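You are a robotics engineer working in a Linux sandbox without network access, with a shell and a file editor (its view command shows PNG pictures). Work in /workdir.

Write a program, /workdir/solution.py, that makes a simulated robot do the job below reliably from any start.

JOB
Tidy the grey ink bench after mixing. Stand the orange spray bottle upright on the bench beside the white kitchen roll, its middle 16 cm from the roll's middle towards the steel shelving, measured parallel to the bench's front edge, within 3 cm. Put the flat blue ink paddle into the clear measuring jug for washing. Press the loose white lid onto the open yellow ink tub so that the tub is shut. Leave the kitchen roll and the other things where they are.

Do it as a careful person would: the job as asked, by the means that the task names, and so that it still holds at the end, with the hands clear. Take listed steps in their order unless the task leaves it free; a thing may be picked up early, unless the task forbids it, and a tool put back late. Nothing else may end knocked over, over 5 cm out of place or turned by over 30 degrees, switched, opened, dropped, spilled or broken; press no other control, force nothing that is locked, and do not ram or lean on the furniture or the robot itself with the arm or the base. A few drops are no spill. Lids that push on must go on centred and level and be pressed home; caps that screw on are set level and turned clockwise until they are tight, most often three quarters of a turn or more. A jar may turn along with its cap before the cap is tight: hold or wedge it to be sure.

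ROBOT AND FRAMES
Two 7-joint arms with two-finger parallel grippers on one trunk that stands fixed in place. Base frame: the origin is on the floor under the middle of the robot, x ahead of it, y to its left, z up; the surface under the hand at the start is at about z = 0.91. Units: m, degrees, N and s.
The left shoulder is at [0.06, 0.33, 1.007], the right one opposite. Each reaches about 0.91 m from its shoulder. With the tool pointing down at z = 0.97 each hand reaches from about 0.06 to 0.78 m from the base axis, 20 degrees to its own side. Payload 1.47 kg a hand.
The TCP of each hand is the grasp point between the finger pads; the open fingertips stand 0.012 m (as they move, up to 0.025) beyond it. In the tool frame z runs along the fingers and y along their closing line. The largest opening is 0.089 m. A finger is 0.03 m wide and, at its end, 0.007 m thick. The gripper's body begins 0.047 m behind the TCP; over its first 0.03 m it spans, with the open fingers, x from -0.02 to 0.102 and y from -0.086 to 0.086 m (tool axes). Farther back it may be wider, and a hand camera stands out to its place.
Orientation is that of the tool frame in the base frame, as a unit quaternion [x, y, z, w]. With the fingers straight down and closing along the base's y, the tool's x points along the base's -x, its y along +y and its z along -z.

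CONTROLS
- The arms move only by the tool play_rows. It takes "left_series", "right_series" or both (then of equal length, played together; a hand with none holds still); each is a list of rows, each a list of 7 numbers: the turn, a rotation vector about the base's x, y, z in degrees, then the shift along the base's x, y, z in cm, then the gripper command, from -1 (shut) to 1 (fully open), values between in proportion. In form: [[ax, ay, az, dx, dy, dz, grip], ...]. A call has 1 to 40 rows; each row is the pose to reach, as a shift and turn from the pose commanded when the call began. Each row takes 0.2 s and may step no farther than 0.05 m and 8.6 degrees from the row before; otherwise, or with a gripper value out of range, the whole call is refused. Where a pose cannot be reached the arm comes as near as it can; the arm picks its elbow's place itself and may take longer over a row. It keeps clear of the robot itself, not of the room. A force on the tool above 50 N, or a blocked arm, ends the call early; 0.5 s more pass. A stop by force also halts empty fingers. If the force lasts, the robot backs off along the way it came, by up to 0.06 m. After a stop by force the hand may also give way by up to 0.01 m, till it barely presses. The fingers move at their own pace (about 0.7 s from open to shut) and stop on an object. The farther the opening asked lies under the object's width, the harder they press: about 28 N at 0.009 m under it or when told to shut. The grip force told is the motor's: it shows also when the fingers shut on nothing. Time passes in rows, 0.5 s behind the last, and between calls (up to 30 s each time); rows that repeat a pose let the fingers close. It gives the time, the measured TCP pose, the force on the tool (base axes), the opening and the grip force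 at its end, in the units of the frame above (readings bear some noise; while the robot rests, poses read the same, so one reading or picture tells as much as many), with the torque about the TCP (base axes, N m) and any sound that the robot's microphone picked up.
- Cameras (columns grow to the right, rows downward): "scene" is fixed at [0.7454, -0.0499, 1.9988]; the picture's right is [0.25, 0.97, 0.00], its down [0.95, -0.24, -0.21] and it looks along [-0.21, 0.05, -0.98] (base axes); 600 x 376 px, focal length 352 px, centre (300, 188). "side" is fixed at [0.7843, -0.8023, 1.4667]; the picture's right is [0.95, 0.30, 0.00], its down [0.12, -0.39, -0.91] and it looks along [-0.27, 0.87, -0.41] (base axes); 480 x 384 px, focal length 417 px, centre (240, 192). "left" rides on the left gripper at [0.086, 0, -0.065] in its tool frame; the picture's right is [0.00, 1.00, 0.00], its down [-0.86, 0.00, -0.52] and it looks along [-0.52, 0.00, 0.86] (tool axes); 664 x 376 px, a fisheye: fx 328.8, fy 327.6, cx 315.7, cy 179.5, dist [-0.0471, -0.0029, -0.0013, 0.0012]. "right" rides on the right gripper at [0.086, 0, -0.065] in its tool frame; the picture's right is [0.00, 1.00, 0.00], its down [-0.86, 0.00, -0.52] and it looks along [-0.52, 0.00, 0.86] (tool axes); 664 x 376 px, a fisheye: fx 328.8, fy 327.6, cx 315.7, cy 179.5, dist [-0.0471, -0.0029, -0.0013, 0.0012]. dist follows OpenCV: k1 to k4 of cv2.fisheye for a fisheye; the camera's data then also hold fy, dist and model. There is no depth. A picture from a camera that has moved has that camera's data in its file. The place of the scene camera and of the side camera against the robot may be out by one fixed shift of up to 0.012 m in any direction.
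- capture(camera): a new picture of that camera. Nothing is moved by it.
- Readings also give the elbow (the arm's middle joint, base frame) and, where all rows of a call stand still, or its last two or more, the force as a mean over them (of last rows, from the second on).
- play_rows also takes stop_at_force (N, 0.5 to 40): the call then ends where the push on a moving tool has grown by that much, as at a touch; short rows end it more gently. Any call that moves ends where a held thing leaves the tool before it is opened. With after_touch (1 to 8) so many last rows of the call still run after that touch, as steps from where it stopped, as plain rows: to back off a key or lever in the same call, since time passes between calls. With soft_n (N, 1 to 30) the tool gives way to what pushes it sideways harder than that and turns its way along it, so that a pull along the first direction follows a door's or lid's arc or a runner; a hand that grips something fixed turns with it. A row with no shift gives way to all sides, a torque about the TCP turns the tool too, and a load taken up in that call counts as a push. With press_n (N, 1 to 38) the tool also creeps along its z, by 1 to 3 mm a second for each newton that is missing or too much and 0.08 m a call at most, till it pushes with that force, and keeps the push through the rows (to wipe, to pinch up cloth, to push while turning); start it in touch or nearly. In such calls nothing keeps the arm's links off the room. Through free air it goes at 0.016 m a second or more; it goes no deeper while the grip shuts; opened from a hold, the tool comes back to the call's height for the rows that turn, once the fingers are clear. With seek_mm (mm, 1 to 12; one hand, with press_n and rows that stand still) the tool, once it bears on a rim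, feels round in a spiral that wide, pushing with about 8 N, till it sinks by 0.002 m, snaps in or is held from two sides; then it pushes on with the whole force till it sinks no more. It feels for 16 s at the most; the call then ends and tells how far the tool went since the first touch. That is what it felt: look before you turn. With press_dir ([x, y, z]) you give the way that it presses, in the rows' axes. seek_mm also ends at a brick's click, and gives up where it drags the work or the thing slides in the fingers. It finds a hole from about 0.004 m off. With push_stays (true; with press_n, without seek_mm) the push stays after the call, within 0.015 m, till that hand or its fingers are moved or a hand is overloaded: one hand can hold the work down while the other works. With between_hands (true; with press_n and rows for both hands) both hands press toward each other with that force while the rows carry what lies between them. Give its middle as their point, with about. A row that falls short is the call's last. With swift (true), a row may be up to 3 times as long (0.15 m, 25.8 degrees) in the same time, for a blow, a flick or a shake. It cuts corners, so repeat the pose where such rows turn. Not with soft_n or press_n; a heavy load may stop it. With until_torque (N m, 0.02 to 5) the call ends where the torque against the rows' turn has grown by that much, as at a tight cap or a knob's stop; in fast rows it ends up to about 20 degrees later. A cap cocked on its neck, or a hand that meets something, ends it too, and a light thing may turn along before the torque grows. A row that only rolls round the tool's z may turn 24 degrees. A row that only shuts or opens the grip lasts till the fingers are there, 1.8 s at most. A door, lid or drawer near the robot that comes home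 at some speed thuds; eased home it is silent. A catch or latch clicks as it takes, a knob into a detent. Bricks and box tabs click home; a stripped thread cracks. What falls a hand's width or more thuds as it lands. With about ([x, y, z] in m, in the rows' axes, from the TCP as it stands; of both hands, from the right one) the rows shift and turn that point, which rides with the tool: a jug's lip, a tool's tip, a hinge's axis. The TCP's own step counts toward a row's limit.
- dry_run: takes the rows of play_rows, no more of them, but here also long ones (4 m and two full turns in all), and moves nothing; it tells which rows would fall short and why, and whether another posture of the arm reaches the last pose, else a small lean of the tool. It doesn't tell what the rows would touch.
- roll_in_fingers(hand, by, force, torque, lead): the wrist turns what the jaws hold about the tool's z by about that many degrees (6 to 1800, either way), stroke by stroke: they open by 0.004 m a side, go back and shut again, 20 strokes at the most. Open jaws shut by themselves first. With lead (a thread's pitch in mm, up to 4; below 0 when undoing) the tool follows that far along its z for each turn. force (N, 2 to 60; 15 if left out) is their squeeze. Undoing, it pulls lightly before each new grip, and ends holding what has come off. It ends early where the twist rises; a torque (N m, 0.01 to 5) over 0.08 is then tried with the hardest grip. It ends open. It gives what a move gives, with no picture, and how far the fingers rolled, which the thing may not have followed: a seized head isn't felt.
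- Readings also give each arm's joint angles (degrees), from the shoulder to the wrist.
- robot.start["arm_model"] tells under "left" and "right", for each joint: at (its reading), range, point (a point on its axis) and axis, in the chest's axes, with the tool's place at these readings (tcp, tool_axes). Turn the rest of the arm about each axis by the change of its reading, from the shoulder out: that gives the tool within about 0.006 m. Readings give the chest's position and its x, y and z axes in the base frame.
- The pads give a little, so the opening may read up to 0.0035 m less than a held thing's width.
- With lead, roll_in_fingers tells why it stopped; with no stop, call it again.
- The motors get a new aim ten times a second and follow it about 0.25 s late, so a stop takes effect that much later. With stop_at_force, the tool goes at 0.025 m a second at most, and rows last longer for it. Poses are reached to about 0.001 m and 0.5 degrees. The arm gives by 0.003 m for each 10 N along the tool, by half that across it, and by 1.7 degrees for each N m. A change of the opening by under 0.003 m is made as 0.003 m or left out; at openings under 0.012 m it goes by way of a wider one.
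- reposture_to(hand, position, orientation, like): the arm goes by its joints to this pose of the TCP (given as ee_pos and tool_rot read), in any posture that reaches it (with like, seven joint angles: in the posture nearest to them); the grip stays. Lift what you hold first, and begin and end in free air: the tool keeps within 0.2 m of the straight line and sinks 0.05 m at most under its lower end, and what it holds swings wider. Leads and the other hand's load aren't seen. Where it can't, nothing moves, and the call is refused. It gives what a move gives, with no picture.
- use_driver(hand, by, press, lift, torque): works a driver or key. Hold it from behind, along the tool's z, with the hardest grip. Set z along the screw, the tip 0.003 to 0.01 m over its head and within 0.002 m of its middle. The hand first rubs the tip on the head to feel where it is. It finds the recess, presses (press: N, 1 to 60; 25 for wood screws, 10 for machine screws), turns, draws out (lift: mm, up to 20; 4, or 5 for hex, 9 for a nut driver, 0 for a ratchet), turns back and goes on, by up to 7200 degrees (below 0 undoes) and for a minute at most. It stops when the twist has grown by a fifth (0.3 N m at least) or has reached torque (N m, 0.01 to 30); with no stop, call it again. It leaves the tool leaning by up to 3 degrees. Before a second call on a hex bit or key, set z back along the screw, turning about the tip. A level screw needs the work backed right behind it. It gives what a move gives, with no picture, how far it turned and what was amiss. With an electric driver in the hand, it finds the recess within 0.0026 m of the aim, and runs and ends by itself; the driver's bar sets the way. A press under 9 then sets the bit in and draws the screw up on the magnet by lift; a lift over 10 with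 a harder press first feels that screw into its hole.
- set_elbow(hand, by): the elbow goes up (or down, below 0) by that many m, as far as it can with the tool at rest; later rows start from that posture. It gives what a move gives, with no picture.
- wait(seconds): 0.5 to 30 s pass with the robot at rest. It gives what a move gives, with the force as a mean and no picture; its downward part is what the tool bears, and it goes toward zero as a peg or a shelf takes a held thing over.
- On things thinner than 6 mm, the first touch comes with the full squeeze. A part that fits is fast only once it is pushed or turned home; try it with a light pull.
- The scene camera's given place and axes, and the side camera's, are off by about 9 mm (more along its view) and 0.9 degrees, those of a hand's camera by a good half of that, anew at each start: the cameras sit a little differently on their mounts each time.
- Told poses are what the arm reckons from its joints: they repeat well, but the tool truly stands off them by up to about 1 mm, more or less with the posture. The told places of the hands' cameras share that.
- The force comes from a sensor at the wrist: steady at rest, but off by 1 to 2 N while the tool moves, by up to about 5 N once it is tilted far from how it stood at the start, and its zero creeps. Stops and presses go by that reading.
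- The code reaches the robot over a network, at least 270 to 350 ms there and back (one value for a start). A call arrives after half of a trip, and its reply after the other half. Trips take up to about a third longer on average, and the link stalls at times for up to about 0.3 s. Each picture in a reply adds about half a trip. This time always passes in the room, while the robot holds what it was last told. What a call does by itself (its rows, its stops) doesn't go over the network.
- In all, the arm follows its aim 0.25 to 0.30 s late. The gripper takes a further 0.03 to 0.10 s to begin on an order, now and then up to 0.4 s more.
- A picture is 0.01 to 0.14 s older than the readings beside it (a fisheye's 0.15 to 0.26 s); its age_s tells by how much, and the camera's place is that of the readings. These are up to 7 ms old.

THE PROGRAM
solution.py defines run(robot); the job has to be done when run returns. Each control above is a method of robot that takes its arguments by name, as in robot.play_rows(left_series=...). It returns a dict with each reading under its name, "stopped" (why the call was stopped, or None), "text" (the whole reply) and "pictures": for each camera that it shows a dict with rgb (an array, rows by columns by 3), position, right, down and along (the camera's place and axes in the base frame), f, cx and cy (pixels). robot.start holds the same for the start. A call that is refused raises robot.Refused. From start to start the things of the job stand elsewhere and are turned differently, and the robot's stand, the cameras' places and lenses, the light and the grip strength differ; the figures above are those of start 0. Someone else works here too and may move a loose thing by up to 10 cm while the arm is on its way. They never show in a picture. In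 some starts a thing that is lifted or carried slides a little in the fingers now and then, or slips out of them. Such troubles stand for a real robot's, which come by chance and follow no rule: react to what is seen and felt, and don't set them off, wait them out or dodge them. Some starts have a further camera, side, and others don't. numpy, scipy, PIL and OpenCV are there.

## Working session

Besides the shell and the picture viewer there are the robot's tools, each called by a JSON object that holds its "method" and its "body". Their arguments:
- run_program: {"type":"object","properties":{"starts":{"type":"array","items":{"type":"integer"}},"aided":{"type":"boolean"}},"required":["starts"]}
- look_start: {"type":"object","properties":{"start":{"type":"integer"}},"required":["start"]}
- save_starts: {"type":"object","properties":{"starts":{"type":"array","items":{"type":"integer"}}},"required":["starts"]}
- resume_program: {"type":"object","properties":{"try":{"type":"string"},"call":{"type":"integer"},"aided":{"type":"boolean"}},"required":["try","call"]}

Start 0 reads:
time_s: 0.0
left_ee_pos: [0.3688, 0.1315, 1.2462]
left_tool_rot: [0.0, 1.0, 0.0, 0.0]
left_force: [0.0, 0.0, 0.0]
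left_ft_torque: [0.0, 0.0, 0.0]
left_gripper_width: 0.0887
left_finger_force: 0.1
left_joint angles: [35.2, -11.2, -1.9, 81.5, -0.4, 109.7, -146.9]
left_elbow: [0.057, 0.3349, 1.3051]
right_ee_pos: [0.3442, -0.1871, 1.246]
right_tool_rot: [0.001, 1.0, -0.001, 0.001]
right_force: [0.0, 0.0, 0.0]
right_ft_torque: [0.0, 0.0, 0.0]
right_gripper_width: 0.0887
right_finger_force: 0.1
right_joint angles: [76.4, -25.7, -30.6, 89.1, -14.0, 112.8, -137.0]
right_elbow: [0.066, -0.42, 1.2909]
chest position: [-0.0, 0.0001, 1.0071]
chest axes: [[1.0, 0.0, 0.0], [0.0, 1.0, 0.0], [0.0, 0.0, 1.0]]
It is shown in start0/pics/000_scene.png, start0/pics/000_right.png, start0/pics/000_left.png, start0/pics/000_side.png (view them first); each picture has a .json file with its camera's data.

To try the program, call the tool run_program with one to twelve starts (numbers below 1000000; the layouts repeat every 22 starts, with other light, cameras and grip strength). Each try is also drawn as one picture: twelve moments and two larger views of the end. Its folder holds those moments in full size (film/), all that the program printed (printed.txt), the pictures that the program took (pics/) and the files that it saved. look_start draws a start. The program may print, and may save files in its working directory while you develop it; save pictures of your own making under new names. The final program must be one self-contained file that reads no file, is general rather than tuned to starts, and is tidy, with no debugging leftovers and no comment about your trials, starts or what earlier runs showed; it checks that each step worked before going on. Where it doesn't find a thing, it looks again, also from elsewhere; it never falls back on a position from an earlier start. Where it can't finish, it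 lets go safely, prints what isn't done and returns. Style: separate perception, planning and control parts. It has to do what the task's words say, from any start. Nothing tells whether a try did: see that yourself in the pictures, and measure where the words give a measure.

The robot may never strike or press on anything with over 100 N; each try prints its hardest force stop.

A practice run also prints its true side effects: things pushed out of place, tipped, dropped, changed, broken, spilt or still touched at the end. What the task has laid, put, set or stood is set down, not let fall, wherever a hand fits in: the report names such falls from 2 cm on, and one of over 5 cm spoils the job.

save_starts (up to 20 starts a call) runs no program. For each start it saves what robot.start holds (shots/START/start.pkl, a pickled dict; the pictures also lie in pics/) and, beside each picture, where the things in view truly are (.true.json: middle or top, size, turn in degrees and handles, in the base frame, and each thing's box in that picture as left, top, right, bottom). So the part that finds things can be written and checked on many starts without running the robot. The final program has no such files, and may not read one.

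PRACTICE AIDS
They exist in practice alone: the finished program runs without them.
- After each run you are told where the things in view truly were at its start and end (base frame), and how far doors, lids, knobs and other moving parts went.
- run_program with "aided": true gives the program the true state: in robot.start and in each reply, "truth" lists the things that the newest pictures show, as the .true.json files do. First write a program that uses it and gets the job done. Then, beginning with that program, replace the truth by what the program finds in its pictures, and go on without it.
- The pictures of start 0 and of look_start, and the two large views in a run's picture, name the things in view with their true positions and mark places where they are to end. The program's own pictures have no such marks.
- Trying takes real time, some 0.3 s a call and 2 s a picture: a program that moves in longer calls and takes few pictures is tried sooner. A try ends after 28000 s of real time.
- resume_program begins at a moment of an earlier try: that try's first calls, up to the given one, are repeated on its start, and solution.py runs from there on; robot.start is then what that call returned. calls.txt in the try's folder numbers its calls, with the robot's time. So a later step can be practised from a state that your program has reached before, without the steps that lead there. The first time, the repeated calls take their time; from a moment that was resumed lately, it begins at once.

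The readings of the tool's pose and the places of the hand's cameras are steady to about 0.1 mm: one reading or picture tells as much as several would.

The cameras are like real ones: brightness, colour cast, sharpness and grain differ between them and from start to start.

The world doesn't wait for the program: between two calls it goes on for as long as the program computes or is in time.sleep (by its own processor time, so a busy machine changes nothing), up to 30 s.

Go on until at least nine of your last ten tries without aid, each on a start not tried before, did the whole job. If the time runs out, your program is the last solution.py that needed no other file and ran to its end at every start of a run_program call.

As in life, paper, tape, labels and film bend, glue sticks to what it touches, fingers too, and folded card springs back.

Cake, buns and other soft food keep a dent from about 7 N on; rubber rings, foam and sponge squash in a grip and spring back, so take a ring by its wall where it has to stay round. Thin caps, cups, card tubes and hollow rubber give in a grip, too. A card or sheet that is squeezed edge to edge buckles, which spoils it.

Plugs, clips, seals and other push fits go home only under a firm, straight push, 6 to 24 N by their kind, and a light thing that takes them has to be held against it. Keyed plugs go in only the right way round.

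```bash
cd /workdir; ls -laR . | head -50; cat start0/pics/*.json; nproc; free -g; python3 -c "import cv2, scipy, numpy; print(cv2.__version__, scipy.__version__, numpy.__version__)"; pip list 2>/dev/null
```

```text
.:
total 16
drwxr-xr-x  4 agent agent 4096 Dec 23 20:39 .
drwxr-xr-x 22 root  root  4096 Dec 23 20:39 ..
drwxr-xr-x  2 agent agent 4096 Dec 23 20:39 pics
drwxr-xr-x  3 agent agent 4096 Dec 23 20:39 start0

./pics:
total 8
drwxr-xr-x 2 agent agent 4096 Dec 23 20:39 .
drwxr-xr-x 4 agent agent 4096 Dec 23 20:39 ..

./start0:
total 12
drwxr-xr-x 3 agent agent 4096 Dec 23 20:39 .
drwxr-xr-x 4 agent agent 4096 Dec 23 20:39 ..
drwxr-xr-x 2 agent agent 4096 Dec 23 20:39 pics

./start0/pics:
total 1380
drwxr-xr-x 2 agent agent   4096 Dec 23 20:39 .
drwxr-xr-x 3 agent agent   4096 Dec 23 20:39 ..
-rw-r--r-- 1 agent agent    275 Jan  1  1970 000_left.json
-rw-r--r-- 1 agent agent 343132 Jan  1  1970 000_left.png
-rw-r--r-- 1 agent agent    273 Jan  1  1970 000_right.json
-rw-r--r-- 1 agent agent 365878 Jan  1  1970 000_right.png
-rw-r--r-- 1 agent agent    197 Jan  1  1970 000_scene.json
-rw-r--r-- 1 agent agent 371713 Jan  1  1970 000_scene.png
-rw-r--r-- 1 agent agent    198 Jan  1  1970 000_side.json
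-rw-r--r-- 1 agent agent 300477 Jan  1  1970 000_side.png
{"position": [0.2821, 0.1321, 1.3109], "right": [-0.0002, 1.0, -0.0009], "down": [0.8554, 0.0006, 0.5179], "along": [0.5179, -0.0007, -0.8554], "f": 328.8, "cx": 315.7, "cy": 179.5, "fy": 327.6, "dist": [-0.0471, -0.0029, -0.0013, 0.0012], "model": "fisheye", "age_s": 0.169}{"position": [0.2577, -0.1865, 1.3105], "right": [0.0013, 1.0, -0.0016], "down": [0.8548, -0.0003, 0.519], "along": [0.519, -0.002, -0.8548], "f": 328.8, "cx": 315.7, "cy": 179.5, "fy": 327.6, "dist": [-0.0471, -0.0029, -0.0013, 0.0012], "model": "fisheye", "age_s": 0.196}{"position": [0.7454, -0.0499, 1.9988], "right": [0.2459, 0.9693, 0.0], "down": [0.9473, -0.2403, -0.2118], "along": [-0.2053, 0.0521, -0.9773], "f": 351.6, "cx": 300.0, "cy": 188.0, "age_s": 0.06}{"position": [0.7843, -0.8023, 1.4667], "right": [0.9542, 0.2992, 0.0], "down": [0.1237, -0.3945, -0.9105], "along": [-0.2725, 0.8688, -0.4134], "f": 417.0, "cx": 240.0, "cy": 192.0, "age_s": 0.099}2
               total        used        free      shared  buff/cache   available
Mem:               3           0           3           0           0           3
Swap:              0           0           0
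4.12.0 1.16.1 2.3.5
```

View /workdir/start0/pics/000_scene.png

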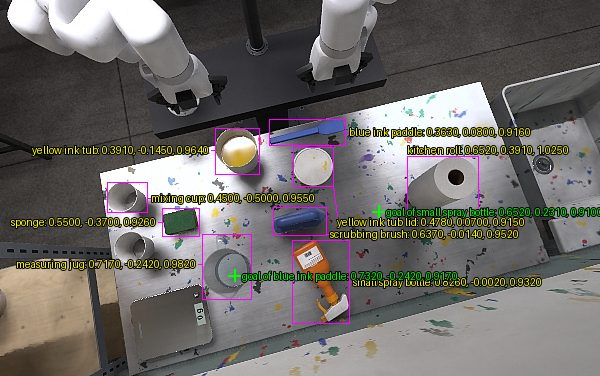

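View /workdir/start0/pics/000_side.png

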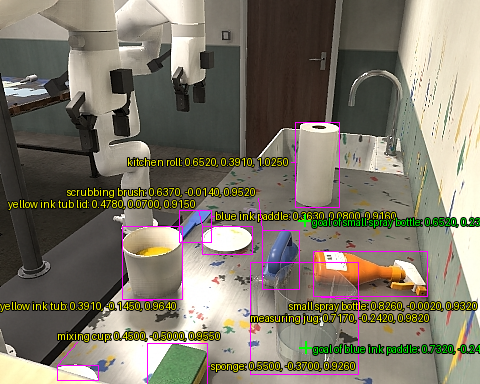

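View /workdir/start0/pics/000_left.png

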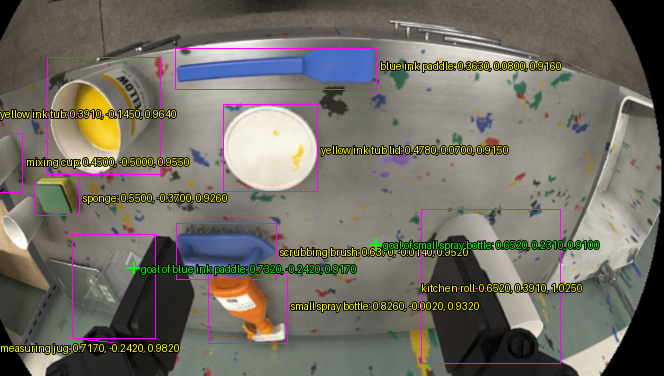

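View /workdir/start0/pics/000_right.png

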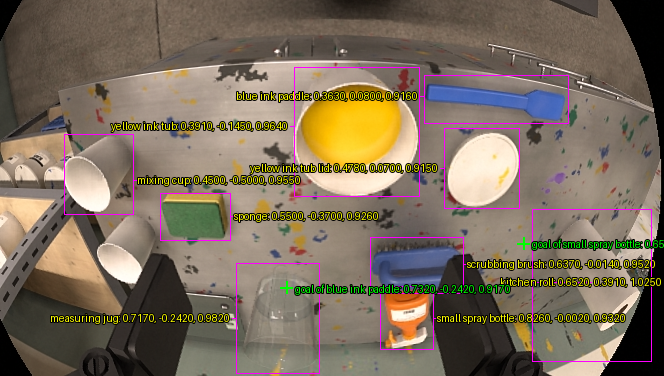

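{"method": "save_starts", "body": {"starts": [0,1,2,3,4,5,6,7,8,9,10,11,12,13,14,15,16,17,18,19]}}

```text
shots/0: start.pkl, pics/000_scene.true.json, pics/000_right.true.json, pics/000_left.true.json, pics/000_side.true.json
shots/1: start.pkl, pics/000_scene.true.json, pics/000_right.true.json, pics/000_left.true.json, pics/000_side.true.json
shots/2: start.pkl, pics/000_scene.true.json, pics/000_right.true.json, pics/000_left.true.json, pics/000_side.true.json
shots/3: start.pkl, pics/000_scene.true.json, pics/000_right.true.json, pics/000_left.true.json, pics/000_side.true.json
shots/4: start.pkl, pics/000_scene.true.json, pics/000_right.true.json, pics/000_left.true.json, pics/000_side.true.json
shots/5: start.pkl, pics/000_scene.true.json, pics/000_right.true.json, pics/000_left.true.json, pics/000_side.true.json
shots/6: start.pkl, pics/000_scene.true.json, pics/000_right.true.json, pics/000_left.true.json, pics/000_side.true.json
shots/7: start.pkl, pics/000_scene.true.json, pics/000_right.true.json, pics/000_left.true.json, pics/000_side.true.json
shots/8: start.pkl, pics/000_scene.true.json, pics/000_right.true.json, pics/000_left.true.json, pics/000_side.true.json
shots/9: start.pkl, pics/000_scene.true.json, pics/000_right.true.json, pics/000_left.true.json, pics/000_side.true.json
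shots/10: start.pkl, pics/000_scene.true.json, pics/000_right.true.json, pics/000_left.true.json, pics/000_side.true.json
shots/11: start.pkl, pics/000_scene.true.json, pics/000_right.true.json, pics/000_left.true.json, pics/000_side.true.json
shots/12: start.pkl, pics/000_scene.true.json, pics/000_right.true.json, pics/000_left.true.json, pics/000_side.true.json
shots/13: start.pkl, pics/000_scene.true.json, pics/000_right.true.json, pics/000_left.true.json, pics/000_side.true.json
shots/14: start.pkl, pics/000_scene.true.json, pics/000_right.true.json, pics/000_left.true.json, pics/000_side.true.json
shots/15: start.pkl, pics/000_scene.true.json, pics/000_right.true.json, pics/000_left.true.json, pics/000_side.true.json
shots/16: start.pkl, pics/000_scene.true.json, pics/000_right.true.json, pics/000_left.true.json, pics/000_side.true.json
shots/17: start.pkl, pics/000_scene.true.json, pics/000_right.true.json, pics/000_left.true.json, pics/000_side.true.json
shots/18: start.pkl, pics/000_scene.true.json, pics/000_right.true.json, pics/000_left.true.json, pics/000_side.true.json
shots/19: start.pkl, pics/000_scene.true.json, pics/000_right.true.json, pics/000_left.true.json, pics/000_side.true.json
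```

```bash
cd /workdir; cat shots/0/pics/000_scene.true.json; echo; python3 -c "
import pickle
d=pickle.load(open('shots/0/start.pkl','rb'))
for k,v in d.items():
    if k=='pictures':
        for c,p in v.items(): print(c,{a:(b if a!='rgb' else b.shape) for a,b in p.items()})
    else: print(k,repr(v))
"
```

```text
{"time_s": 0.0, "things": [{"name": "small spray bottle", "centre": [0.826, -0.002, 0.932], "size": [0.099, 0.052, 0.225], "yaw": 105.0, "tilt": 95, "foot_top_z": [0.895, 0.969], "box": [292, 240, 349, 323]}, {"name": "ink bench worktop", "top": [0.638, 0.05, 0.91], "size": [1.292, 0.596], "yaw": -90.0}, {"name": "blue ink paddle", "centre": [0.363, 0.08, 0.916], "size": [0.25, 0.044, 0.012], "yaw": 90.0, "tilt": 0, "foot_top_z": [0.91, 0.922], "box": [269, 119, 345, 145]}, {"name": "measuring jug", "centre": [0.717, -0.242, 0.982], "size": [0.173, 0.12, 0.145], "yaw": 179.0, "tilt": 0, "foot_top_z": [0.91, 1.055], "handles": [[0.637, -0.241, 0.99]], "box": [202, 234, 251, 299]}, {"name": "yellow ink tub", "centre": [0.391, -0.145, 0.964], "size": [0.122, 0.122, 0.107], "yaw": -159.0, "tilt": 0, "foot_top_z": [0.91, 1.017], "box": [215, 128, 259, 174]}, {"name": "yellow ink tub lid", "centre": [0.478, 0.07, 0.915], "size": [0.13, 0.13, 0.01], "yaw": 90.0, "tilt": 0, "foot_top_z": [0.91, 0.919], "box": [293, 147, 333, 186]}, {"name": "sponge", "centre": [0.55, -0.37, 0.926], "corners": [[0.52, -0.325, 0.913], [0.52, -0.415, 0.913], [0.58, -0.415, 0.913], [0.58, -0.325, 0.939]], "top_z": 0.942, "box": [162, 208, 199, 236]}, {"name": "scrubbing brush", "centre": [0.637, -0.014, 0.952], "size": [0.163, 0.063, 0.084], "yaw": 89.0, "tilt": 0, "foot_top_z": [0.91, 0.994], "handles": [[0.637, -0.023, 0.985]], "box": [273, 207, 326, 235]}, {"name": "mixing cup", "centre":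 [0.45, -0.5, 0.955], "size": [0.089, 0.087, 0.09], "yaw": 90.0, "tilt": 0, "foot_top_z": [0.91, 1.0], "box": [107, 182, 147, 212]}, {"name": "kitchen roll", "centre": [0.652, 0.391, 1.025], "size": [0.112, 0.112, 0.23], "yaw": 90.0, "tilt": 0, "foot_top_z": [0.91, 1.14], "box": [407, 156, 478, 211]}]}
stopped None
text 'time_s: 0.0\nleft_ee_pos: [0.3688, 0.1315, 1.2462]\nleft_tool_rot: [0.0, 1.0, 0.0, 0.0]\nleft_force: [0.0, 0.0, 0.0]\nleft_ft_torque: [0.0, 0.0, 0.0]\nleft_gripper_width: 0.0887\nleft_finger_force: 0.1\nleft_joint angles: [35.2, -11.2, -1.9, 81.5, -0.4, 109.7, -146.9]\nleft_elbow: [0.057, 0.3349, 1.3051]\nright_ee_pos: [0.3442, -0.1871, 1.246]\nright_tool_rot: [0.001, 1.0, -0.001, 0.001]\nright_force: [0.0, 0.0, 0.0]\nright_ft_torque: [0.0, 0.0, 0.0]\nright_gripper_width: 0.0887\nright_finger_force: 0.1\nright_joint angles: [76.4, -25.7, -30.6, 89.1, -14.0, 112.8, -137.0]\nright_elbow: [0.066, -0.42, 1.2909]\nchest position: [-0.0, 0.0001, 1.0071]\nchest axes: [[1.0, 0.0, 0.0], [0.0, 1.0, 0.0], [0.0, 0.0, 1.0]]'
time_s 0.0
left_ee_pos [0.3688, 0.1315, 1.2462]
left_tool_rot [0.0, 1.0, 0.0, 0.0]
left_force [0.0, 0.0, 0.0]
left_ft_torque [0.0, 0.0, 0.0]
left_gripper_width 0.0887
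left_finger_force 0.1
left_joint angles [35.2, -11.2, -1.9, 81.5, -0.4, 109.7, -146.9]
left_elbow [0.057, 0.3349, 1.3051]
right_ee_pos [0.3442, -0.1871, 1.246]
right_tool_rot [0.001, 1.0, -0.001, 0.001]
right_force [0.0, 0.0, 0.0]
right_ft_torque [0.0, 0.0, 0.0]
right_gripper_width 0.0887
right_finger_force 0.1
right_joint angles [76.4, -25.7, -30.6, 89.1, -14.0, 112.8, -137.0]
right_elbow [0.066, -0.42, 1.2909]
chest position [-0.0, 0.0001, 1.0071]
chest axes [[1.0, 0.0, 0.0], [0.0, 1.0, 0.0], [0.0, 0.0, 1.0]]
scene {'position': array([ 0.7454, -0.0499,  1.9988]), 'right': array([0.2459, 0.9693, 0.    ]), 'down': array([ 0.9473, -0.2403, -0.2118]), 'along': array([-0.2053,  0.0521, -0.9773]), 'f': 351.6, 'cx': 300.0, 'cy': 188.0, 'age_s': 0.06, 'rgb': (376, 600, 3)}
right {'position': array([ 0.2577, -0.1865,  1.3105]), 'right': array([ 0.0013,  1.    , -0.0016]), 'down': array([ 8.548e-01, -3.000e-04,  5.190e-01]), 'along': array([ 0.519 , -0.002 , -0.8548]), 'f': 328.8, 'cx': 315.7, 'cy': 179.5, 'fy': 327.6, 'dist': array([-0.0471, -0.0029, -0.0013,  0.0012]), 'model': 'fisheye', 'age_s': 0.196, 'rgb': (376, 664, 3)}
left {'position': array([0.2821, 0.1321, 1.3109]), 'right': array([-2.e-04,  1.e+00, -9.e-04]), 'down': array([8.554e-01, 6.000e-04, 5.179e-01]), 'along': array([ 5.179e-01, -7.000e-04, -8.554e-01]), 'f': 328.8, 'cx': 315.7, 'cy': 179.5, 'fy': 327.6, 'dist': array([-0.0471, -0.0029, -0.0013,  0.0012]), 'model': 'fisheye', 'age_s': 0.169, 'rgb': (376, 664, 3)}
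side {'position': array([ 0.7843, -0.8023,  1.4667]), 'right': array([0.9542, 0.2992, 0.    ]), 'down': array([ 0.1237, -0.3945, -0.9105]), 'along': array([-0.2725,  0.8688, -0.4134]), 'f': 417.0, 'cx': 240.0, 'cy': 192.0, 'age_s': 0.099, 'rgb': (384, 480, 3)}
arm_model {'left': {'at': [35.17, -11.19, -1.95, 81.5, -0.4, 109.65, -146.88], 'range': [[-175.0, 175.0], [-116.0, 118.0], [-175.0, 175.0], [-3.0, 181.0], [-175.0, 175.0], [-95.0, 178.0], [-175.0, 175.0]], 'point': [[0.06, 0.33, 0.0], [0.06, 0.33, 0.0], [0.0135, 0.3628, 0.2874], [0.0566, 0.3346, 0.2976], [0.3051, 0.1731, 0.4859], [0.3051, 0.1731, 0.4859], [0.3688, 0.1315, 0.389]], 'axis': [[0.0, 0.0, -1.0], [0.576, 0.8174, 0.0], [0.1586, -0.1118, -0.981], [0.5484, 0.8362, -0.0066], [-0.7886, 0.5145, -0.3368], [0.5465, 0.8375, -0.0001], [-0.0004, 0.0004, 1.0]], 'slides': [False, False, False, False, False, False, False], 'tcp': [0.3689, 0.1314, 0.2392], 'tool_axes': [[-1.0, 0.0001, -0.0004], [0.0001, 1.0, -0.0004], [0.0004, -0.0004, -1.0]]}, 'right': {'at': [76.43, -25.72, -30.57, 89.11, -13.99, 112.79, -137.02], 'range': [[-175.0, 175.0], [-116.0, 118.0], [-175.0, 175.0], [-3.0, 181.0], [-175.0, 175.0], [-95.0, 178.0], [-175.0, 175.0]], 'point': [[0.06, -0.33, 0.0], [0.06, -0.33, 0.0], [0.0302, -0.4536, 0.264], [0.0657, -0.4203, 0.2836], [0.2881, -0.2386, 0.4857], [0.2881, -0.2386, 0.4857], [0.3439, -0.187, 0.3887]], 'axis': [[0.0, 0.0, 1.0], [-0.9721, 0.2347, 0.0], [-0.1018, -0.4219, 0.9009], [-0.7294, 0.6475, 0.2207], [0.6748, 0.628, 0.3877], [-0.6806, 0.7326, -0.0022], [0.0018, -0.0013, -1.0]], 'slides': [False, False, False, False, False, False, False], 'tcp': [0.3442, -0.1872, 0.239], 'tool_axes': [[-1.0, 0.0015, -0.0018], [0.0015, 1.0, -0.0013], [0.0018, -0.0013, -1.0]]}}
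```

{"method": "save_starts", "body": {"starts": [20,21,22,23,24,25,26,27,28,29,30,31,32,33,34,35,36,37,38,39]}}

```text
shots/20: start.pkl, pics/000_scene.true.json, pics/000_right.true.json, pics/000_left.true.json, pics/000_side.true.json
shots/21: start.pkl, pics/000_scene.true.json, pics/000_right.true.json, pics/000_left.true.json, pics/000_side.true.json
shots/22: start.pkl, pics/000_scene.true.json, pics/000_right.true.json, pics/000_left.true.json, pics/000_side.true.json
shots/23: start.pkl, pics/000_scene.true.json, pics/000_right.true.json, pics/000_left.true.json, pics/000_side.true.json
shots/24: start.pkl, pics/000_scene.true.json, pics/000_right.true.json, pics/000_left.true.json, pics/000_side.true.json
shots/25: start.pkl, pics/000_scene.true.json, pics/000_right.true.json, pics/000_left.true.json, pics/000_side.true.json
shots/26: start.pkl, pics/000_scene.true.json, pics/000_right.true.json, pics/000_left.true.json, pics/000_side.true.json
shots/27: start.pkl, pics/000_scene.true.json, pics/000_right.true.json, pics/000_left.true.json, pics/000_side.true.json
shots/28: start.pkl, pics/000_scene.true.json, pics/000_right.true.json, pics/000_left.true.json, pics/000_side.true.json
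shots/29: start.pkl, pics/000_scene.true.json, pics/000_right.true.json, pics/000_left.true.json, pics/000_side.true.json
shots/30: start.pkl, pics/000_scene.true.json, pics/000_right.true.json, pics/000_left.true.json, pics/000_side.true.json
shots/31: start.pkl, pics/000_scene.true.json, pics/000_right.true.json, pics/000_left.true.json, pics/000_side.true.json
shots/32: start.pkl, pics/000_scene.true.json, pics/000_right.true.json, pics/000_left.true.json, pics/000_side.true.json
shots/33: start.pkl, pics/000_scene.true.json, pics/000_right.true.json, pics/000_left.true.json, pics/000_side.true.json
shots/34: start.pkl, pics/000_scene.true.json, pics/000_right.true.json, pics/000_left.true.json, pics/000_side.true.json
shots/35: start.pkl, pics/000_scene.true.json, pics/000_right.true.json, pics/000_left.true.json, pics/000_side.true.json
shots/36: start.pkl, pics/000_scene.true.json, pics/000_right.true.json, pics/000_left.true.json, pics/000_side.true.json
shots/37: start.pkl, pics/000_scene.true.json, pics/000_right.true.json, pics/000_left.true.json, pics/000_side.true.json
shots/38: start.pkl, pics/000_scene.true.json, pics/000_right.true.json, pics/000_left.true.json, pics/000_side.true.json
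shots/39: start.pkl, pics/000_scene.true.json, pics/000_right.true.json, pics/000_left.true.json, pics/000_side.true.json
```

```bash
cd /workdir; mkdir -p dev; cat > dev/summ.py <<'E'
import json,glob,pickle,sys,os
import numpy as np
def truth(s):
    T={}
    for f in glob.glob(f'/workdir/shots/{s}/pics/*.true.json'):
        for t in json.load(open(f))['things']:
            T.setdefault(t['name'],t)
    return T
if __name__=='__main__':
  for s in sorted(int(x) for x in os.listdir('/workdir/shots')):
    d=pickle.load(open(f'/workdir/shots/{s}/start.pkl','rb'))
    T=truth(s)
    print('==',s,list(d['pictures']),d['left_ee_pos'],d['right_ee_pos'],d['pictures']['scene']['position'],d['pictures']['scene']['rgb'].shape)
    for n in sorted(T):
        t=T[n]
        print('   ',n,t.get('centre',t.get('top')),t.get('size'),t.get('yaw'),t.get('tilt'),t.get('foot_top_z'),t.get('handles',''))
E
python3 dev/summ.py | head -150
```

```text
== 0 ['scene', 'right', 'left', 'side'] [0.3688, 0.1315, 1.2462] [0.3442, -0.1871, 1.246] [ 0.7454 -0.0499  1.9988] (376, 600, 3)
    blue ink paddle [0.363, 0.08, 0.916] [0.25, 0.044, 0.012] 90.0 0 [0.91, 0.922] 
    ink bench worktop [0.638, 0.05, 0.91] [1.292, 0.596] -90.0 None None 
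    kitchen roll [0.652, 0.391, 1.025] [0.112, 0.112, 0.23] 90.0 0 [0.91, 1.14] 
    measuring jug [0.717, -0.242, 0.982] [0.173, 0.12, 0.145] 179.0 0 [0.91, 1.055] [[0.637, -0.241, 0.99]]
    mixing cup [0.45, -0.5, 0.955] [0.089, 0.087, 0.09] 90.0 0 [0.91, 1.0] 
    scrubbing brush [0.637, -0.014, 0.952] [0.163, 0.063, 0.084] 89.0 0 [0.91, 0.994] [[0.637, -0.023, 0.985]]
    small spray bottle [0.826, -0.002, 0.932] [0.099, 0.052, 0.225] 105.0 95 [0.895, 0.969] 
    sponge [0.55, -0.37, 0.926] None None None None 
    yellow ink tub [0.391, -0.145, 0.964] [0.122, 0.122, 0.107] -159.0 0 [0.91, 1.017] 
    yellow ink tub lid [0.478, 0.07, 0.915] [0.13, 0.13, 0.01] 90.0 0 [0.91, 0.919] 
== 1 ['scene', 'right', 'left', 'side'] [0.3618, 0.1494, 1.2457] [0.365, -0.1423, 1.2464] [0.8239 0.0281 1.9936] (376, 600, 3)
    blue ink paddle [0.435, 0.203, 0.916] [0.25, 0.044, 0.012] 90.0 0 [0.91, 0.922] 
    ink bench worktop [0.688, 0.05, 0.91] [1.292, 0.596] -90.0 None None 
    measuring jug [0.885, -0.122, 0.982] [0.173, 0.12, 0.145] -101.0 0 [0.91, 1.055] [[0.87, -0.201, 0.99]]
    small spray bottle [0.867, 0.133, 0.932] [0.099, 0.052, 0.225] 91.0 95 [0.895, 0.969] 
    yellow ink tub [0.5, -0.159, 0.964] [0.122, 0.122, 0.107] -59.0 0 [0.91, 1.017] 
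    yellow ink tub lid [0.55, 0.193, 0.915] [0.13, 0.13, 0.01] 90.0 0 [0.91, 0.919] 
== 2 ['scene', 'right', 'left', 'side'] [0.2589, 0.1883, 1.3045] [0.3125, -0.0703, 1.2457] [0.5533 0.2541 2.0203] (376, 600, 3)
    blue ink paddle [0.335, 0.285, 0.916] [0.25, 0.044, 0.012] 90.0 0 [0.91, 0.922] 
    ink bench worktop [0.588, 0.1, 0.91] [1.292, 0.596] -90.0 None None 
    measuring jug [0.544, -0.081, 0.982] [0.173, 0.12, 0.145] -50.0 0 [0.91, 1.055] [[0.595, -0.143, 0.99]]
    small spray bottle [0.767, 0.215, 0.932] [0.099, 0.052, 0.225] 91.0 95 [0.895, 0.969] 
    sponge [0.5, -0.32, 0.926] None None None None 
    yellow ink tub [0.365, -0.076, 0.964] [0.122, 0.122, 0.107] 89.0 0 [0.91, 1.017] 
    yellow ink tub lid [0.45, 0.275, 0.915] [0.13, 0.13, 0.01] 90.0 0 [0.91, 0.919] 
== 3 ['scene', 'right', 'left', 'side'] [0.3144, 0.2334, 1.246] [0.3088, -0.0815, 1.2458] [ 0.7635 -0.2475  1.933 ] (376, 600, 3)
    blue ink paddle [0.385, 0.197, 0.916] [0.25, 0.044, 0.012] 90.0 0 [0.91, 0.922] 
    ink bench worktop [0.638, 0.05, 0.91] [1.292, 0.596] -90.0 None None 
    measuring jug [0.622, -0.2, 0.982] [0.173, 0.12, 0.145] 168.0 0 [0.91, 1.055] [[0.543, -0.182, 0.99]]
    small spray bottle [0.817, 0.127, 0.932] [0.099, 0.052, 0.225] 91.0 95 [0.895, 0.969] 
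    yellow ink tub [0.531, 0.041, 0.964] [0.122, 0.122, 0.107] -92.0 0 [0.91, 1.017] 
    yellow ink tub lid [0.5, 0.187, 0.915] [0.13, 0.13, 0.01] 90.0 0 [0.91, 0.919] 
== 4 ['scene', 'right', 'left', 'side'] [0.3504, 0.1744, 1.2459] [0.363, -0.1455, 1.2462] [ 0.6009 -0.0109  1.9715] (376, 600, 3)
    blue ink paddle [0.285, 0.131, 0.916] [0.25, 0.044, 0.012] 90.0 0 [0.91, 0.922] 
    ink bench worktop [0.538, 0.05, 0.91] [1.292, 0.596] -90.0 None None 
    kitchen roll [0.528, 0.404, 1.025] [0.112, 0.112, 0.23] 90.0 0 [0.91, 1.14] 
    measuring jug [0.73, -0.032, 0.982] [0.173, 0.12, 0.145] -156.0 0 [0.91, 1.055] [[0.656, -0.065, 0.99]]
    scrubbing brush [0.554, 0.037, 0.952] [0.163, 0.063, 0.084] 92.0 0 [0.91, 0.994] [[0.554, 0.028, 0.985]]
    small spray bottle [0.726, 0.045, 1.003] [0.099, 0.052, 0.225] 56.0 57 [0.898, 1.109] 
    sponge [0.45, -0.37, 0.926] None None None None 
    yellow ink tub [0.413, -0.124, 0.964] [0.122, 0.122, 0.107] -25.0 0 [0.91, 1.017] 
    yellow ink tub lid [0.4, 0.121, 0.915] [0.13, 0.13, 0.01] 90.0 0 [0.91, 0.919] 
== 5 ['scene', 'right', 'left', 'side'] [0.2762, 0.1619, 1.2991] [0.3073, -0.0911, 1.2455] [0.4741 0.036  2.0083] (376, 600, 3)
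    blue ink paddle [0.34, 0.253, 0.916] [0.25, 0.044, 0.012] 95.0 0 [0.91, 0.922] 
    ink bench worktop [0.588, 0.1, 0.91] [1.292, 0.596] -90.0 None None 
    measuring jug [0.631, -0.103, 0.982] [0.173, 0.12, 0.145] -70.0 0 [0.91, 1.055] [[0.658, -0.178, 0.99]]
    small spray bottle [0.767, 0.163, 0.932] [0.099, 0.052, 0.225] 91.0 95 [0.895, 0.969] 
    sponge [0.5, -0.32, 0.926] None None None None 
    yellow ink tub [0.389, -0.09, 0.964] [0.122, 0.122, 0.107] -125.0 0 [0.91, 1.017] 
    yellow ink tub lid [0.45, 0.223, 0.915] [0.13, 0.13, 0.01] 90.0 0 [0.91, 0.919] 
== 6 ['scene', 'right', 'left', 'side'] [0.2706, 0.1715, 1.2916] [0.3041, -0.1021, 1.2946] [0.4399 0.1834 1.9891] (376, 600, 3)
    blue ink paddle [0.335, 0.191, 0.916] [0.25, 0.044, 0.012] 90.0 0 [0.91, 0.922] 
    ink bench worktop [0.588, 0.05, 0.91] [1.292, 0.596] -90.0 None None 
    measuring jug [0.569, -0.103, 0.982] [0.173, 0.12, 0.145] 97.0 0 [0.91, 1.055] [[0.56, -0.023, 0.99]]
    small spray bottle [0.767, 0.121, 0.932] [0.099, 0.052, 0.225] 91.0 95 [0.895, 0.969] 
    yellow ink tub [0.371, -0.089, 0.964] [0.122, 0.122, 0.107] 86.0 0 [0.91, 1.017] 
    yellow ink tub lid [0.45, 0.181, 0.915] [0.13, 0.13, 0.01] 90.0 0 [0.91, 0.919] 
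== 7 ['scene', 'right', 'left', 'side'] [0.307, 0.0906, 1.299] [0.2898, -0.137, 1.3047] [0.5302 0.2753 2.0103] (376, 600, 3)
    blue ink paddle [0.335, 0.094, 0.916] [0.25, 0.044, 0.012] 90.0 0 [0.91, 0.922] 
    ink bench worktop [0.588, 0.0, 0.91] [1.292, 0.596] -90.0 None None 
    measuring jug [0.821, -0.274, 0.982] [0.173, 0.12, 0.145] 136.0 0 [0.91, 1.055] [[0.763, -0.218, 0.99]]
    small spray bottle [0.767, 0.024, 0.932] [0.099, 0.052, 0.225] 91.0 95 [0.895, 0.969] 
    yellow ink tub [0.405, -0.223, 0.964] [0.122, 0.122, 0.107] 172.0 0 [0.91, 1.017] 
    yellow ink tub lid [0.45, 0.084, 0.915] [0.13, 0.13, 0.01] 90.0 0 [0.91, 0.919] 
== 8 ['scene', 'right', 'left', 'side'] [0.2681, 0.1755, 1.3152] [0.3098, -0.081, 1.246] [0.7593 0.2215 2.0291] (376, 600, 3)
    blue ink paddle [0.334, 0.265, 0.916] [0.25, 0.044, 0.012] 83.0 0 [0.91, 0.922] 
    ink bench worktop [0.588, 0.05, 0.91] [1.292, 0.596] -90.0 None None 
    measuring jug [0.818, -0.021, 0.982] [0.173, 0.12, 0.145] -34.0 0 [0.91, 1.055] [[0.885, -0.066, 0.99]]
    small spray bottle [0.767, 0.135, 0.932] [0.099, 0.052, 0.225] 91.0 95 [0.895, 0.969] 
    yellow ink tub [0.356, -0.02, 0.964] [0.122, 0.122, 0.107] 56.0 0 [0.91, 1.017] 
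    yellow ink tub lid [0.45, 0.195, 0.915] [0.13, 0.13, 0.01] 90.0 0 [0.91, 0.919] 
== 9 ['scene', 'right', 'left', 'side'] [0.3533, 0.1691, 1.2461] [0.3641, -0.1439, 1.2461] [0.7775 0.3877 1.9847] (376, 600, 3)
    blue ink paddle [0.52, 0.365, 0.916] [0.25, 0.044, 0.012] -81.0 0 [0.91, 0.922] 
    ink bench worktop [0.688, 0.05, 0.91] [1.292, 0.596] -90.0 None None 
    measuring jug [0.709, -0.194, 0.982] [0.173, 0.12, 0.145] -42.0 0 [0.91, 1.055] [[0.769, -0.247, 0.99]]
    small spray bottle [0.867, 0.077, 0.932] [0.099, 0.052, 0.225] 91.0 95 [0.895, 0.969] 
    yellow ink tub [0.482, -0.14, 0.964] [0.122, 0.122, 0.107] -15.0 0 [0.91, 1.017] 
    yellow ink tub lid [0.55, 0.137, 0.915] [0.13, 0.13, 0.01] 90.0 0 [0.91, 0.919] 
== 10 ['scene', 'right', 'left', 'side'] [0.2911, 0.1333, 1.3043] [0.2993, -0.1146, 1.2935] [0.8086 0.301  1.9888] (376, 600, 3)
    blue ink paddle [0.373, 0.245, 0.916] [0.25, 0.044, 0.012] -77.0 0 [0.91, 0.922] 
    ink bench worktop [0.638, 0.05, 0.91] [1.292, 0.596] -90.0 None None 
    measuring jug [0.82, -0.182, 0.982] [0.173, 0.12, 0.145] 60.0 0 [0.91, 1.055] [[0.861, -0.113, 0.99]]
    small spray bottle [0.816, -0.053, 0.932] [0.099, 0.052, 0.225] 81.0 95 [0.895, 0.969] 
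    yellow ink tub [0.47, -0.11, 0.964] [0.122, 0.122, 0.107] 90.0 0 [0.91, 1.017] 
    yellow ink tub lid [0.5, 0.02, 0.915] [0.13, 0.13, 0.01] 90.0 0 [0.91, 0.919] 
== 11 ['scene', 'right', 'left', 'side'] [0.3356, 0.2019, 1.246] [0.2998, -0.1128, 1.3038] [ 0.6323 -0.2621  2.0433] (376, 600, 3)
    blue ink paddle [0.363, 0.202, 0.916] [0.25, 0.044, 0.012] 83.0 0 [0.91, 0.922] 
    ink bench worktop [0.638, 0.0, 0.91] [1.292, 0.596] -90.0 None None 
    measuring jug [0.839, -0.224, 0.982] [0.173, 0.12, 0.145] -122.0 0 [0.91, 1.055] [[0.797, -0.293, 0.99]]
    small spray bottle [0.817, 0.072, 0.932] [0.099, 0.052, 0.225] 91.0 95 [0.895, 0.969] 
    yellow ink tub [0.438, -0.07, 0.964] [0.122, 0.122, 0.107] 27.0 0 [0.91, 1.017] 
    yellow ink tub lid [0.5, 0.132, 0.915] [0.13, 0.13, 0.01] 90.0 0 [0.91, 0.919] 
== 12 ['scene', 'right', 'left', 'side'] [0.2737, 0.166, 1.2936] [0.3159, -0.0521, 1.2859] [ 0.5464 -0.1407  1.9902] (376, 600, 3)
    blue ink paddle [0.385, 0.213, 0.916] [0.25, 0.044, 0.012] 90.0 0 [0.91, 0.922] 
    ink bench worktop [0.638, 0.1, 0.91] [1.292, 0.596] -90.0 None None 
    measuring jug [0.57, -0.122, 0.982] [0.173, 0.12, 0.145] -3.0 0 [0.91, 1.055] [[0.65, -0.127, 0.99]]
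    small spray bottle [0.817, 0.143, 0.932] [0.099, 0.052, 0.225] 91.0 95 [0.895, 0.969] 
    yellow ink tub [0.375, -0.038, 0.964] [0.122, 0.122, 0.107] 175.0 0 [0.91, 1.017] 
    yellow ink tub lid [0.5, 0.203, 0.915] [0.13, 0.13, 0.01] 90.0 0 [0.91, 0.919] 
== 13 ['scene', 'right', 'left', 'side'] [0.2734, 0.1665, 1.2982] [0.3167, -0.0526, 1.2848] [ 0.7187 -0.0655  1.9966] (376, 600, 3)
    blue ink paddle [0.477, 0.346, 0.916] [0.25, 0.044, 0.012] -179.0 0 [0.91, 0.922] 
    ink bench worktop [0.638, 0.05, 0.91] [1.292, 0.596] -90.0 None None 
    measuring jug [0.762, -0.132, 0.982] [0.173, 0.12, 0.145] 88.0 0 [0.91, 1.055] [[0.765, -0.052, 0.99]]
    small spray bottle [0.817, 0.093, 0.932] [0.099, 0.052, 0.225] 91.0 95 [0.895, 0.969] 
    yellow ink tub [0.514, -0.105, 0.964] [0.122, 0.122, 0.107] -113.0 0 [0.91, 1.017] 
    yellow ink tub lid [0.5, 0.153, 0.915] [0.13, 0.13, 0.01] 90.0 0 [0.91, 0.919] 
== 14 ['scene', 'right', 'left', 'side'] [0.2969, 0.2543, 1.2466] [0.4606, -0.0459, 1.2455] [0.3469 0.2698 2.0965] (376, 600, 3)
    blue ink paddle [0.386, 0.438, 0.916] [0.25, 0.044, 0.012] 96.0 0 [0.91, 0.922] 
    ink bench worktop [0.588, 0.05, 0.91] [1.292, 0.596] -90.0 None None 
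    kitchen roll [0.574, 0.436, 1.025] [0.112, 0.112, 0.23] 90.0 0 [0.91, 1.14] 
    measuring jug [0.837, 0.051, 0.982] [0.173, 0.12, 0.145] 105.0 0 [0.91, 1.055] [[0.816, 0.129, 0.99]]
    scrubbing brush [0.609, 0.111, 0.952] [0.163, 0.063, 0.084] 89.0 0 [0.91, 0.994] [[0.609, 0.101, 0.985]]
    small spray bottle [0.79, 0.165, 0.932] [0.099, 0.052, 0.225] 159.0 95 [0.896, 0.969] 
    yellow ink tub [0.336, -0.056, 0.964] [0.122, 0.122, 0.107] -107.0 0 [0.91, 1.017] 
    yellow ink tub lid [0.45, 0.194, 0.915] [0.13, 0.13, 0.01] 90.0 0 [0.91, 0.919] 
== 15 ['scene', 'right', 'left', 'side'] [0.3173, 0.2295, 1.2925] [0.3175, -0.042, 1.3093] [0.6716 0.3145 2.0242] (376, 600, 3)
    blue ink paddle [0.385, 0.241, 0.916] [0.25, 0.044, 0.012] 90.0 0 [0.91, 0.922] 
    ink bench worktop [0.638, 0.1, 0.91] [1.292, 0.596] -90.0 None None 
    measuring jug [0.478, -0.157, 0.982] [0.173, 0.12, 0.145] 105.0 0 [0.91, 1.055] [[0.457, -0.079, 0.99]]
    small spray bottle [0.817, 0.171, 0.932] [0.099, 0.052, 0.225] 91.0 95 [0.895, 0.969] 
    yellow ink tub [0.506, 0.08, 0.964] [0.122, 0.122, 0.107] 170.0 0 [0.91, 1.017] 
    yellow ink tub lid [0.5, 0.231, 0.915] [0.13, 0.13, 0.01] 90.0 0 [0.91, 0.919] 
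== 16 ['scene', 'right', 'left', 'side'] [0.2781, 0.1583, 1.2816] [0.3062, -0.0942, 1.2879] [0.6741 0.3678 2.039 ] (376, 600, 3)
    blue ink paddle [0.514, 0.382, 0.916] [0.25, 0.044, 0.012] 63.0 0 [0.91, 0.922] 
    ink bench worktop [0.688, 0.1, 0.91] [1.292, 0.596] -90.0 None None 
    measuring jug [0.849, -0.153, 0.982] [0.173, 0.12, 0.145] 70.0 0 [0.91, 1.055] [[0.877, -0.077, 0.99]]
    small spray bottle [0.867, 0.11, 0.932] [0.099, 0.052, 0.225] 91.0 95 [0.895, 0.969] 
    yellow ink tub [0.525, -0.152, 0.964] [0.122, 0.122, 0.107] 33.0 0 [0.91, 1.017] 
== 17 ['scene', 'right', 'left', 'side'] [0.3397, 0.1943, 1.2461] [0.3692, -0.1291, 1.2459] [0.6014 0.0675 2.0715] (376, 600, 3)
    blue ink paddle [0.335, 0.202, 0.916] [0.25, 0.044, 0.012] 90.0 0 [0.91, 0.922] 
    ink bench worktop [0.588, 0.05, 0.91] [1.292, 0.596] -90.0 None None 
    measuring jug [0.767, -0.203, 0.982] [0.173, 0.12, 0.145] -81.0 0 [0.91, 1.055] [[0.779, -0.283, 0.99]]
    scrubbing brush [0.609, 0.108, 0.952] [0.163, 0.063, 0.084] 89.0 0 [0.91, 0.994] [[0.609, 0.099, 0.985]]
    small spray bottle [0.767, 0.132, 0.932] [0.099, 0.052, 0.225] 91.0 95 [0.895, 0.969] 
    sponge [0.5, -0.37, 0.926] None None None None 
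    yellow ink tub [0.327, -0.138, 0.964] [0.122, 0.122, 0.107] 94.0 0 [0.91, 1.017] 
    yellow ink tub lid [0.45, 0.192, 0.915] [0.13, 0.13, 0.01] 90.0 0 [0.91, 0.919] 
== 18 ['scene', 'right', 'left', 'side'] [0.343, 0.189, 1.2744] [0.3158, -0.0546, 1.246] [ 0.6217 -0.198   1.9934] (376, 600, 3)
    blue ink paddle [0.409, 0.306, 0.916] [0.25, 0.044, 0.012] -81.0 0 [0.91, 0.922] 
    ink bench worktop [0.688, 0.05, 0.91] [1.292, 0.596] -90.0 None None 
    measuring jug [0.827, -0.134, 0.982] [0.173, 0.12, 0.145] -82.0 0 [0.91, 1.055] [[0.837, -0.214, 0.99]]
    small spray bottle [0.867, 0.107, 0.932] [0.099, 0.052, 0.225] 91.0 95 [0.895, 0.969] 
    yellow ink tub [0.483, -0.065, 0.964] [0.122, 0.122, 0.107] 31.0 0 [0.91, 1.017] 
    yellow ink tub lid [0.55, 0.167, 0.915] [0.13, 0.13, 0.01] 90.0 0 [0.91, 0.919] 
== 19 ['scene', 'right', 'left', 'side'] [0.2742, 0.1658, 1.3197] [0.3133, -0.0683, 1.2463] [0.6645 0.3816 2.0476] (376, 600, 3)
    blue ink paddle [0.472, 0.397, 0.916] [0.25, 0.044, 0.012] 58.0 0 [0.91, 0.922] 
    ink bench worktop [0.638, 0.0, 0.91] [1.292, 0.596] -90.0 None None 
    measuring jug [0.81, 0.016, 0.982] [0.173, 0.12, 0.145] -96.0 0 [0.91, 1.055] [[0.801, -0.064, 0.99]]
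    scrubbing brush [0.565, 0.093, 0.952] [0.163, 0.063, 0.084] 128.0 0 [0.91, 0.994] [[0.571, 0.086, 0.985]]Traceback (most recent call last):
  File "/workdir/dev/summ.py", line 16, in <module>
    print('   ',n,t.get('centre',t.get('top')),t.get('size'),t.get('yaw'),t.get('tilt'),t.get('foot_top_z'),t.get('handles',''))
    ~~~~~^^^^^^^^^^^^^^^^^^^^^^^^^^^^^^^^^^^^^^^^^^^^^^^^^^^^^^^^^^^^^^^^^^^^^^^^^^^^^^^^^^^^^^^^^^^^^^^^^^^^^^^^^^^^^^^^^^^^^^^
BrokenPipeError: [Errno 32] Broken pipe
```

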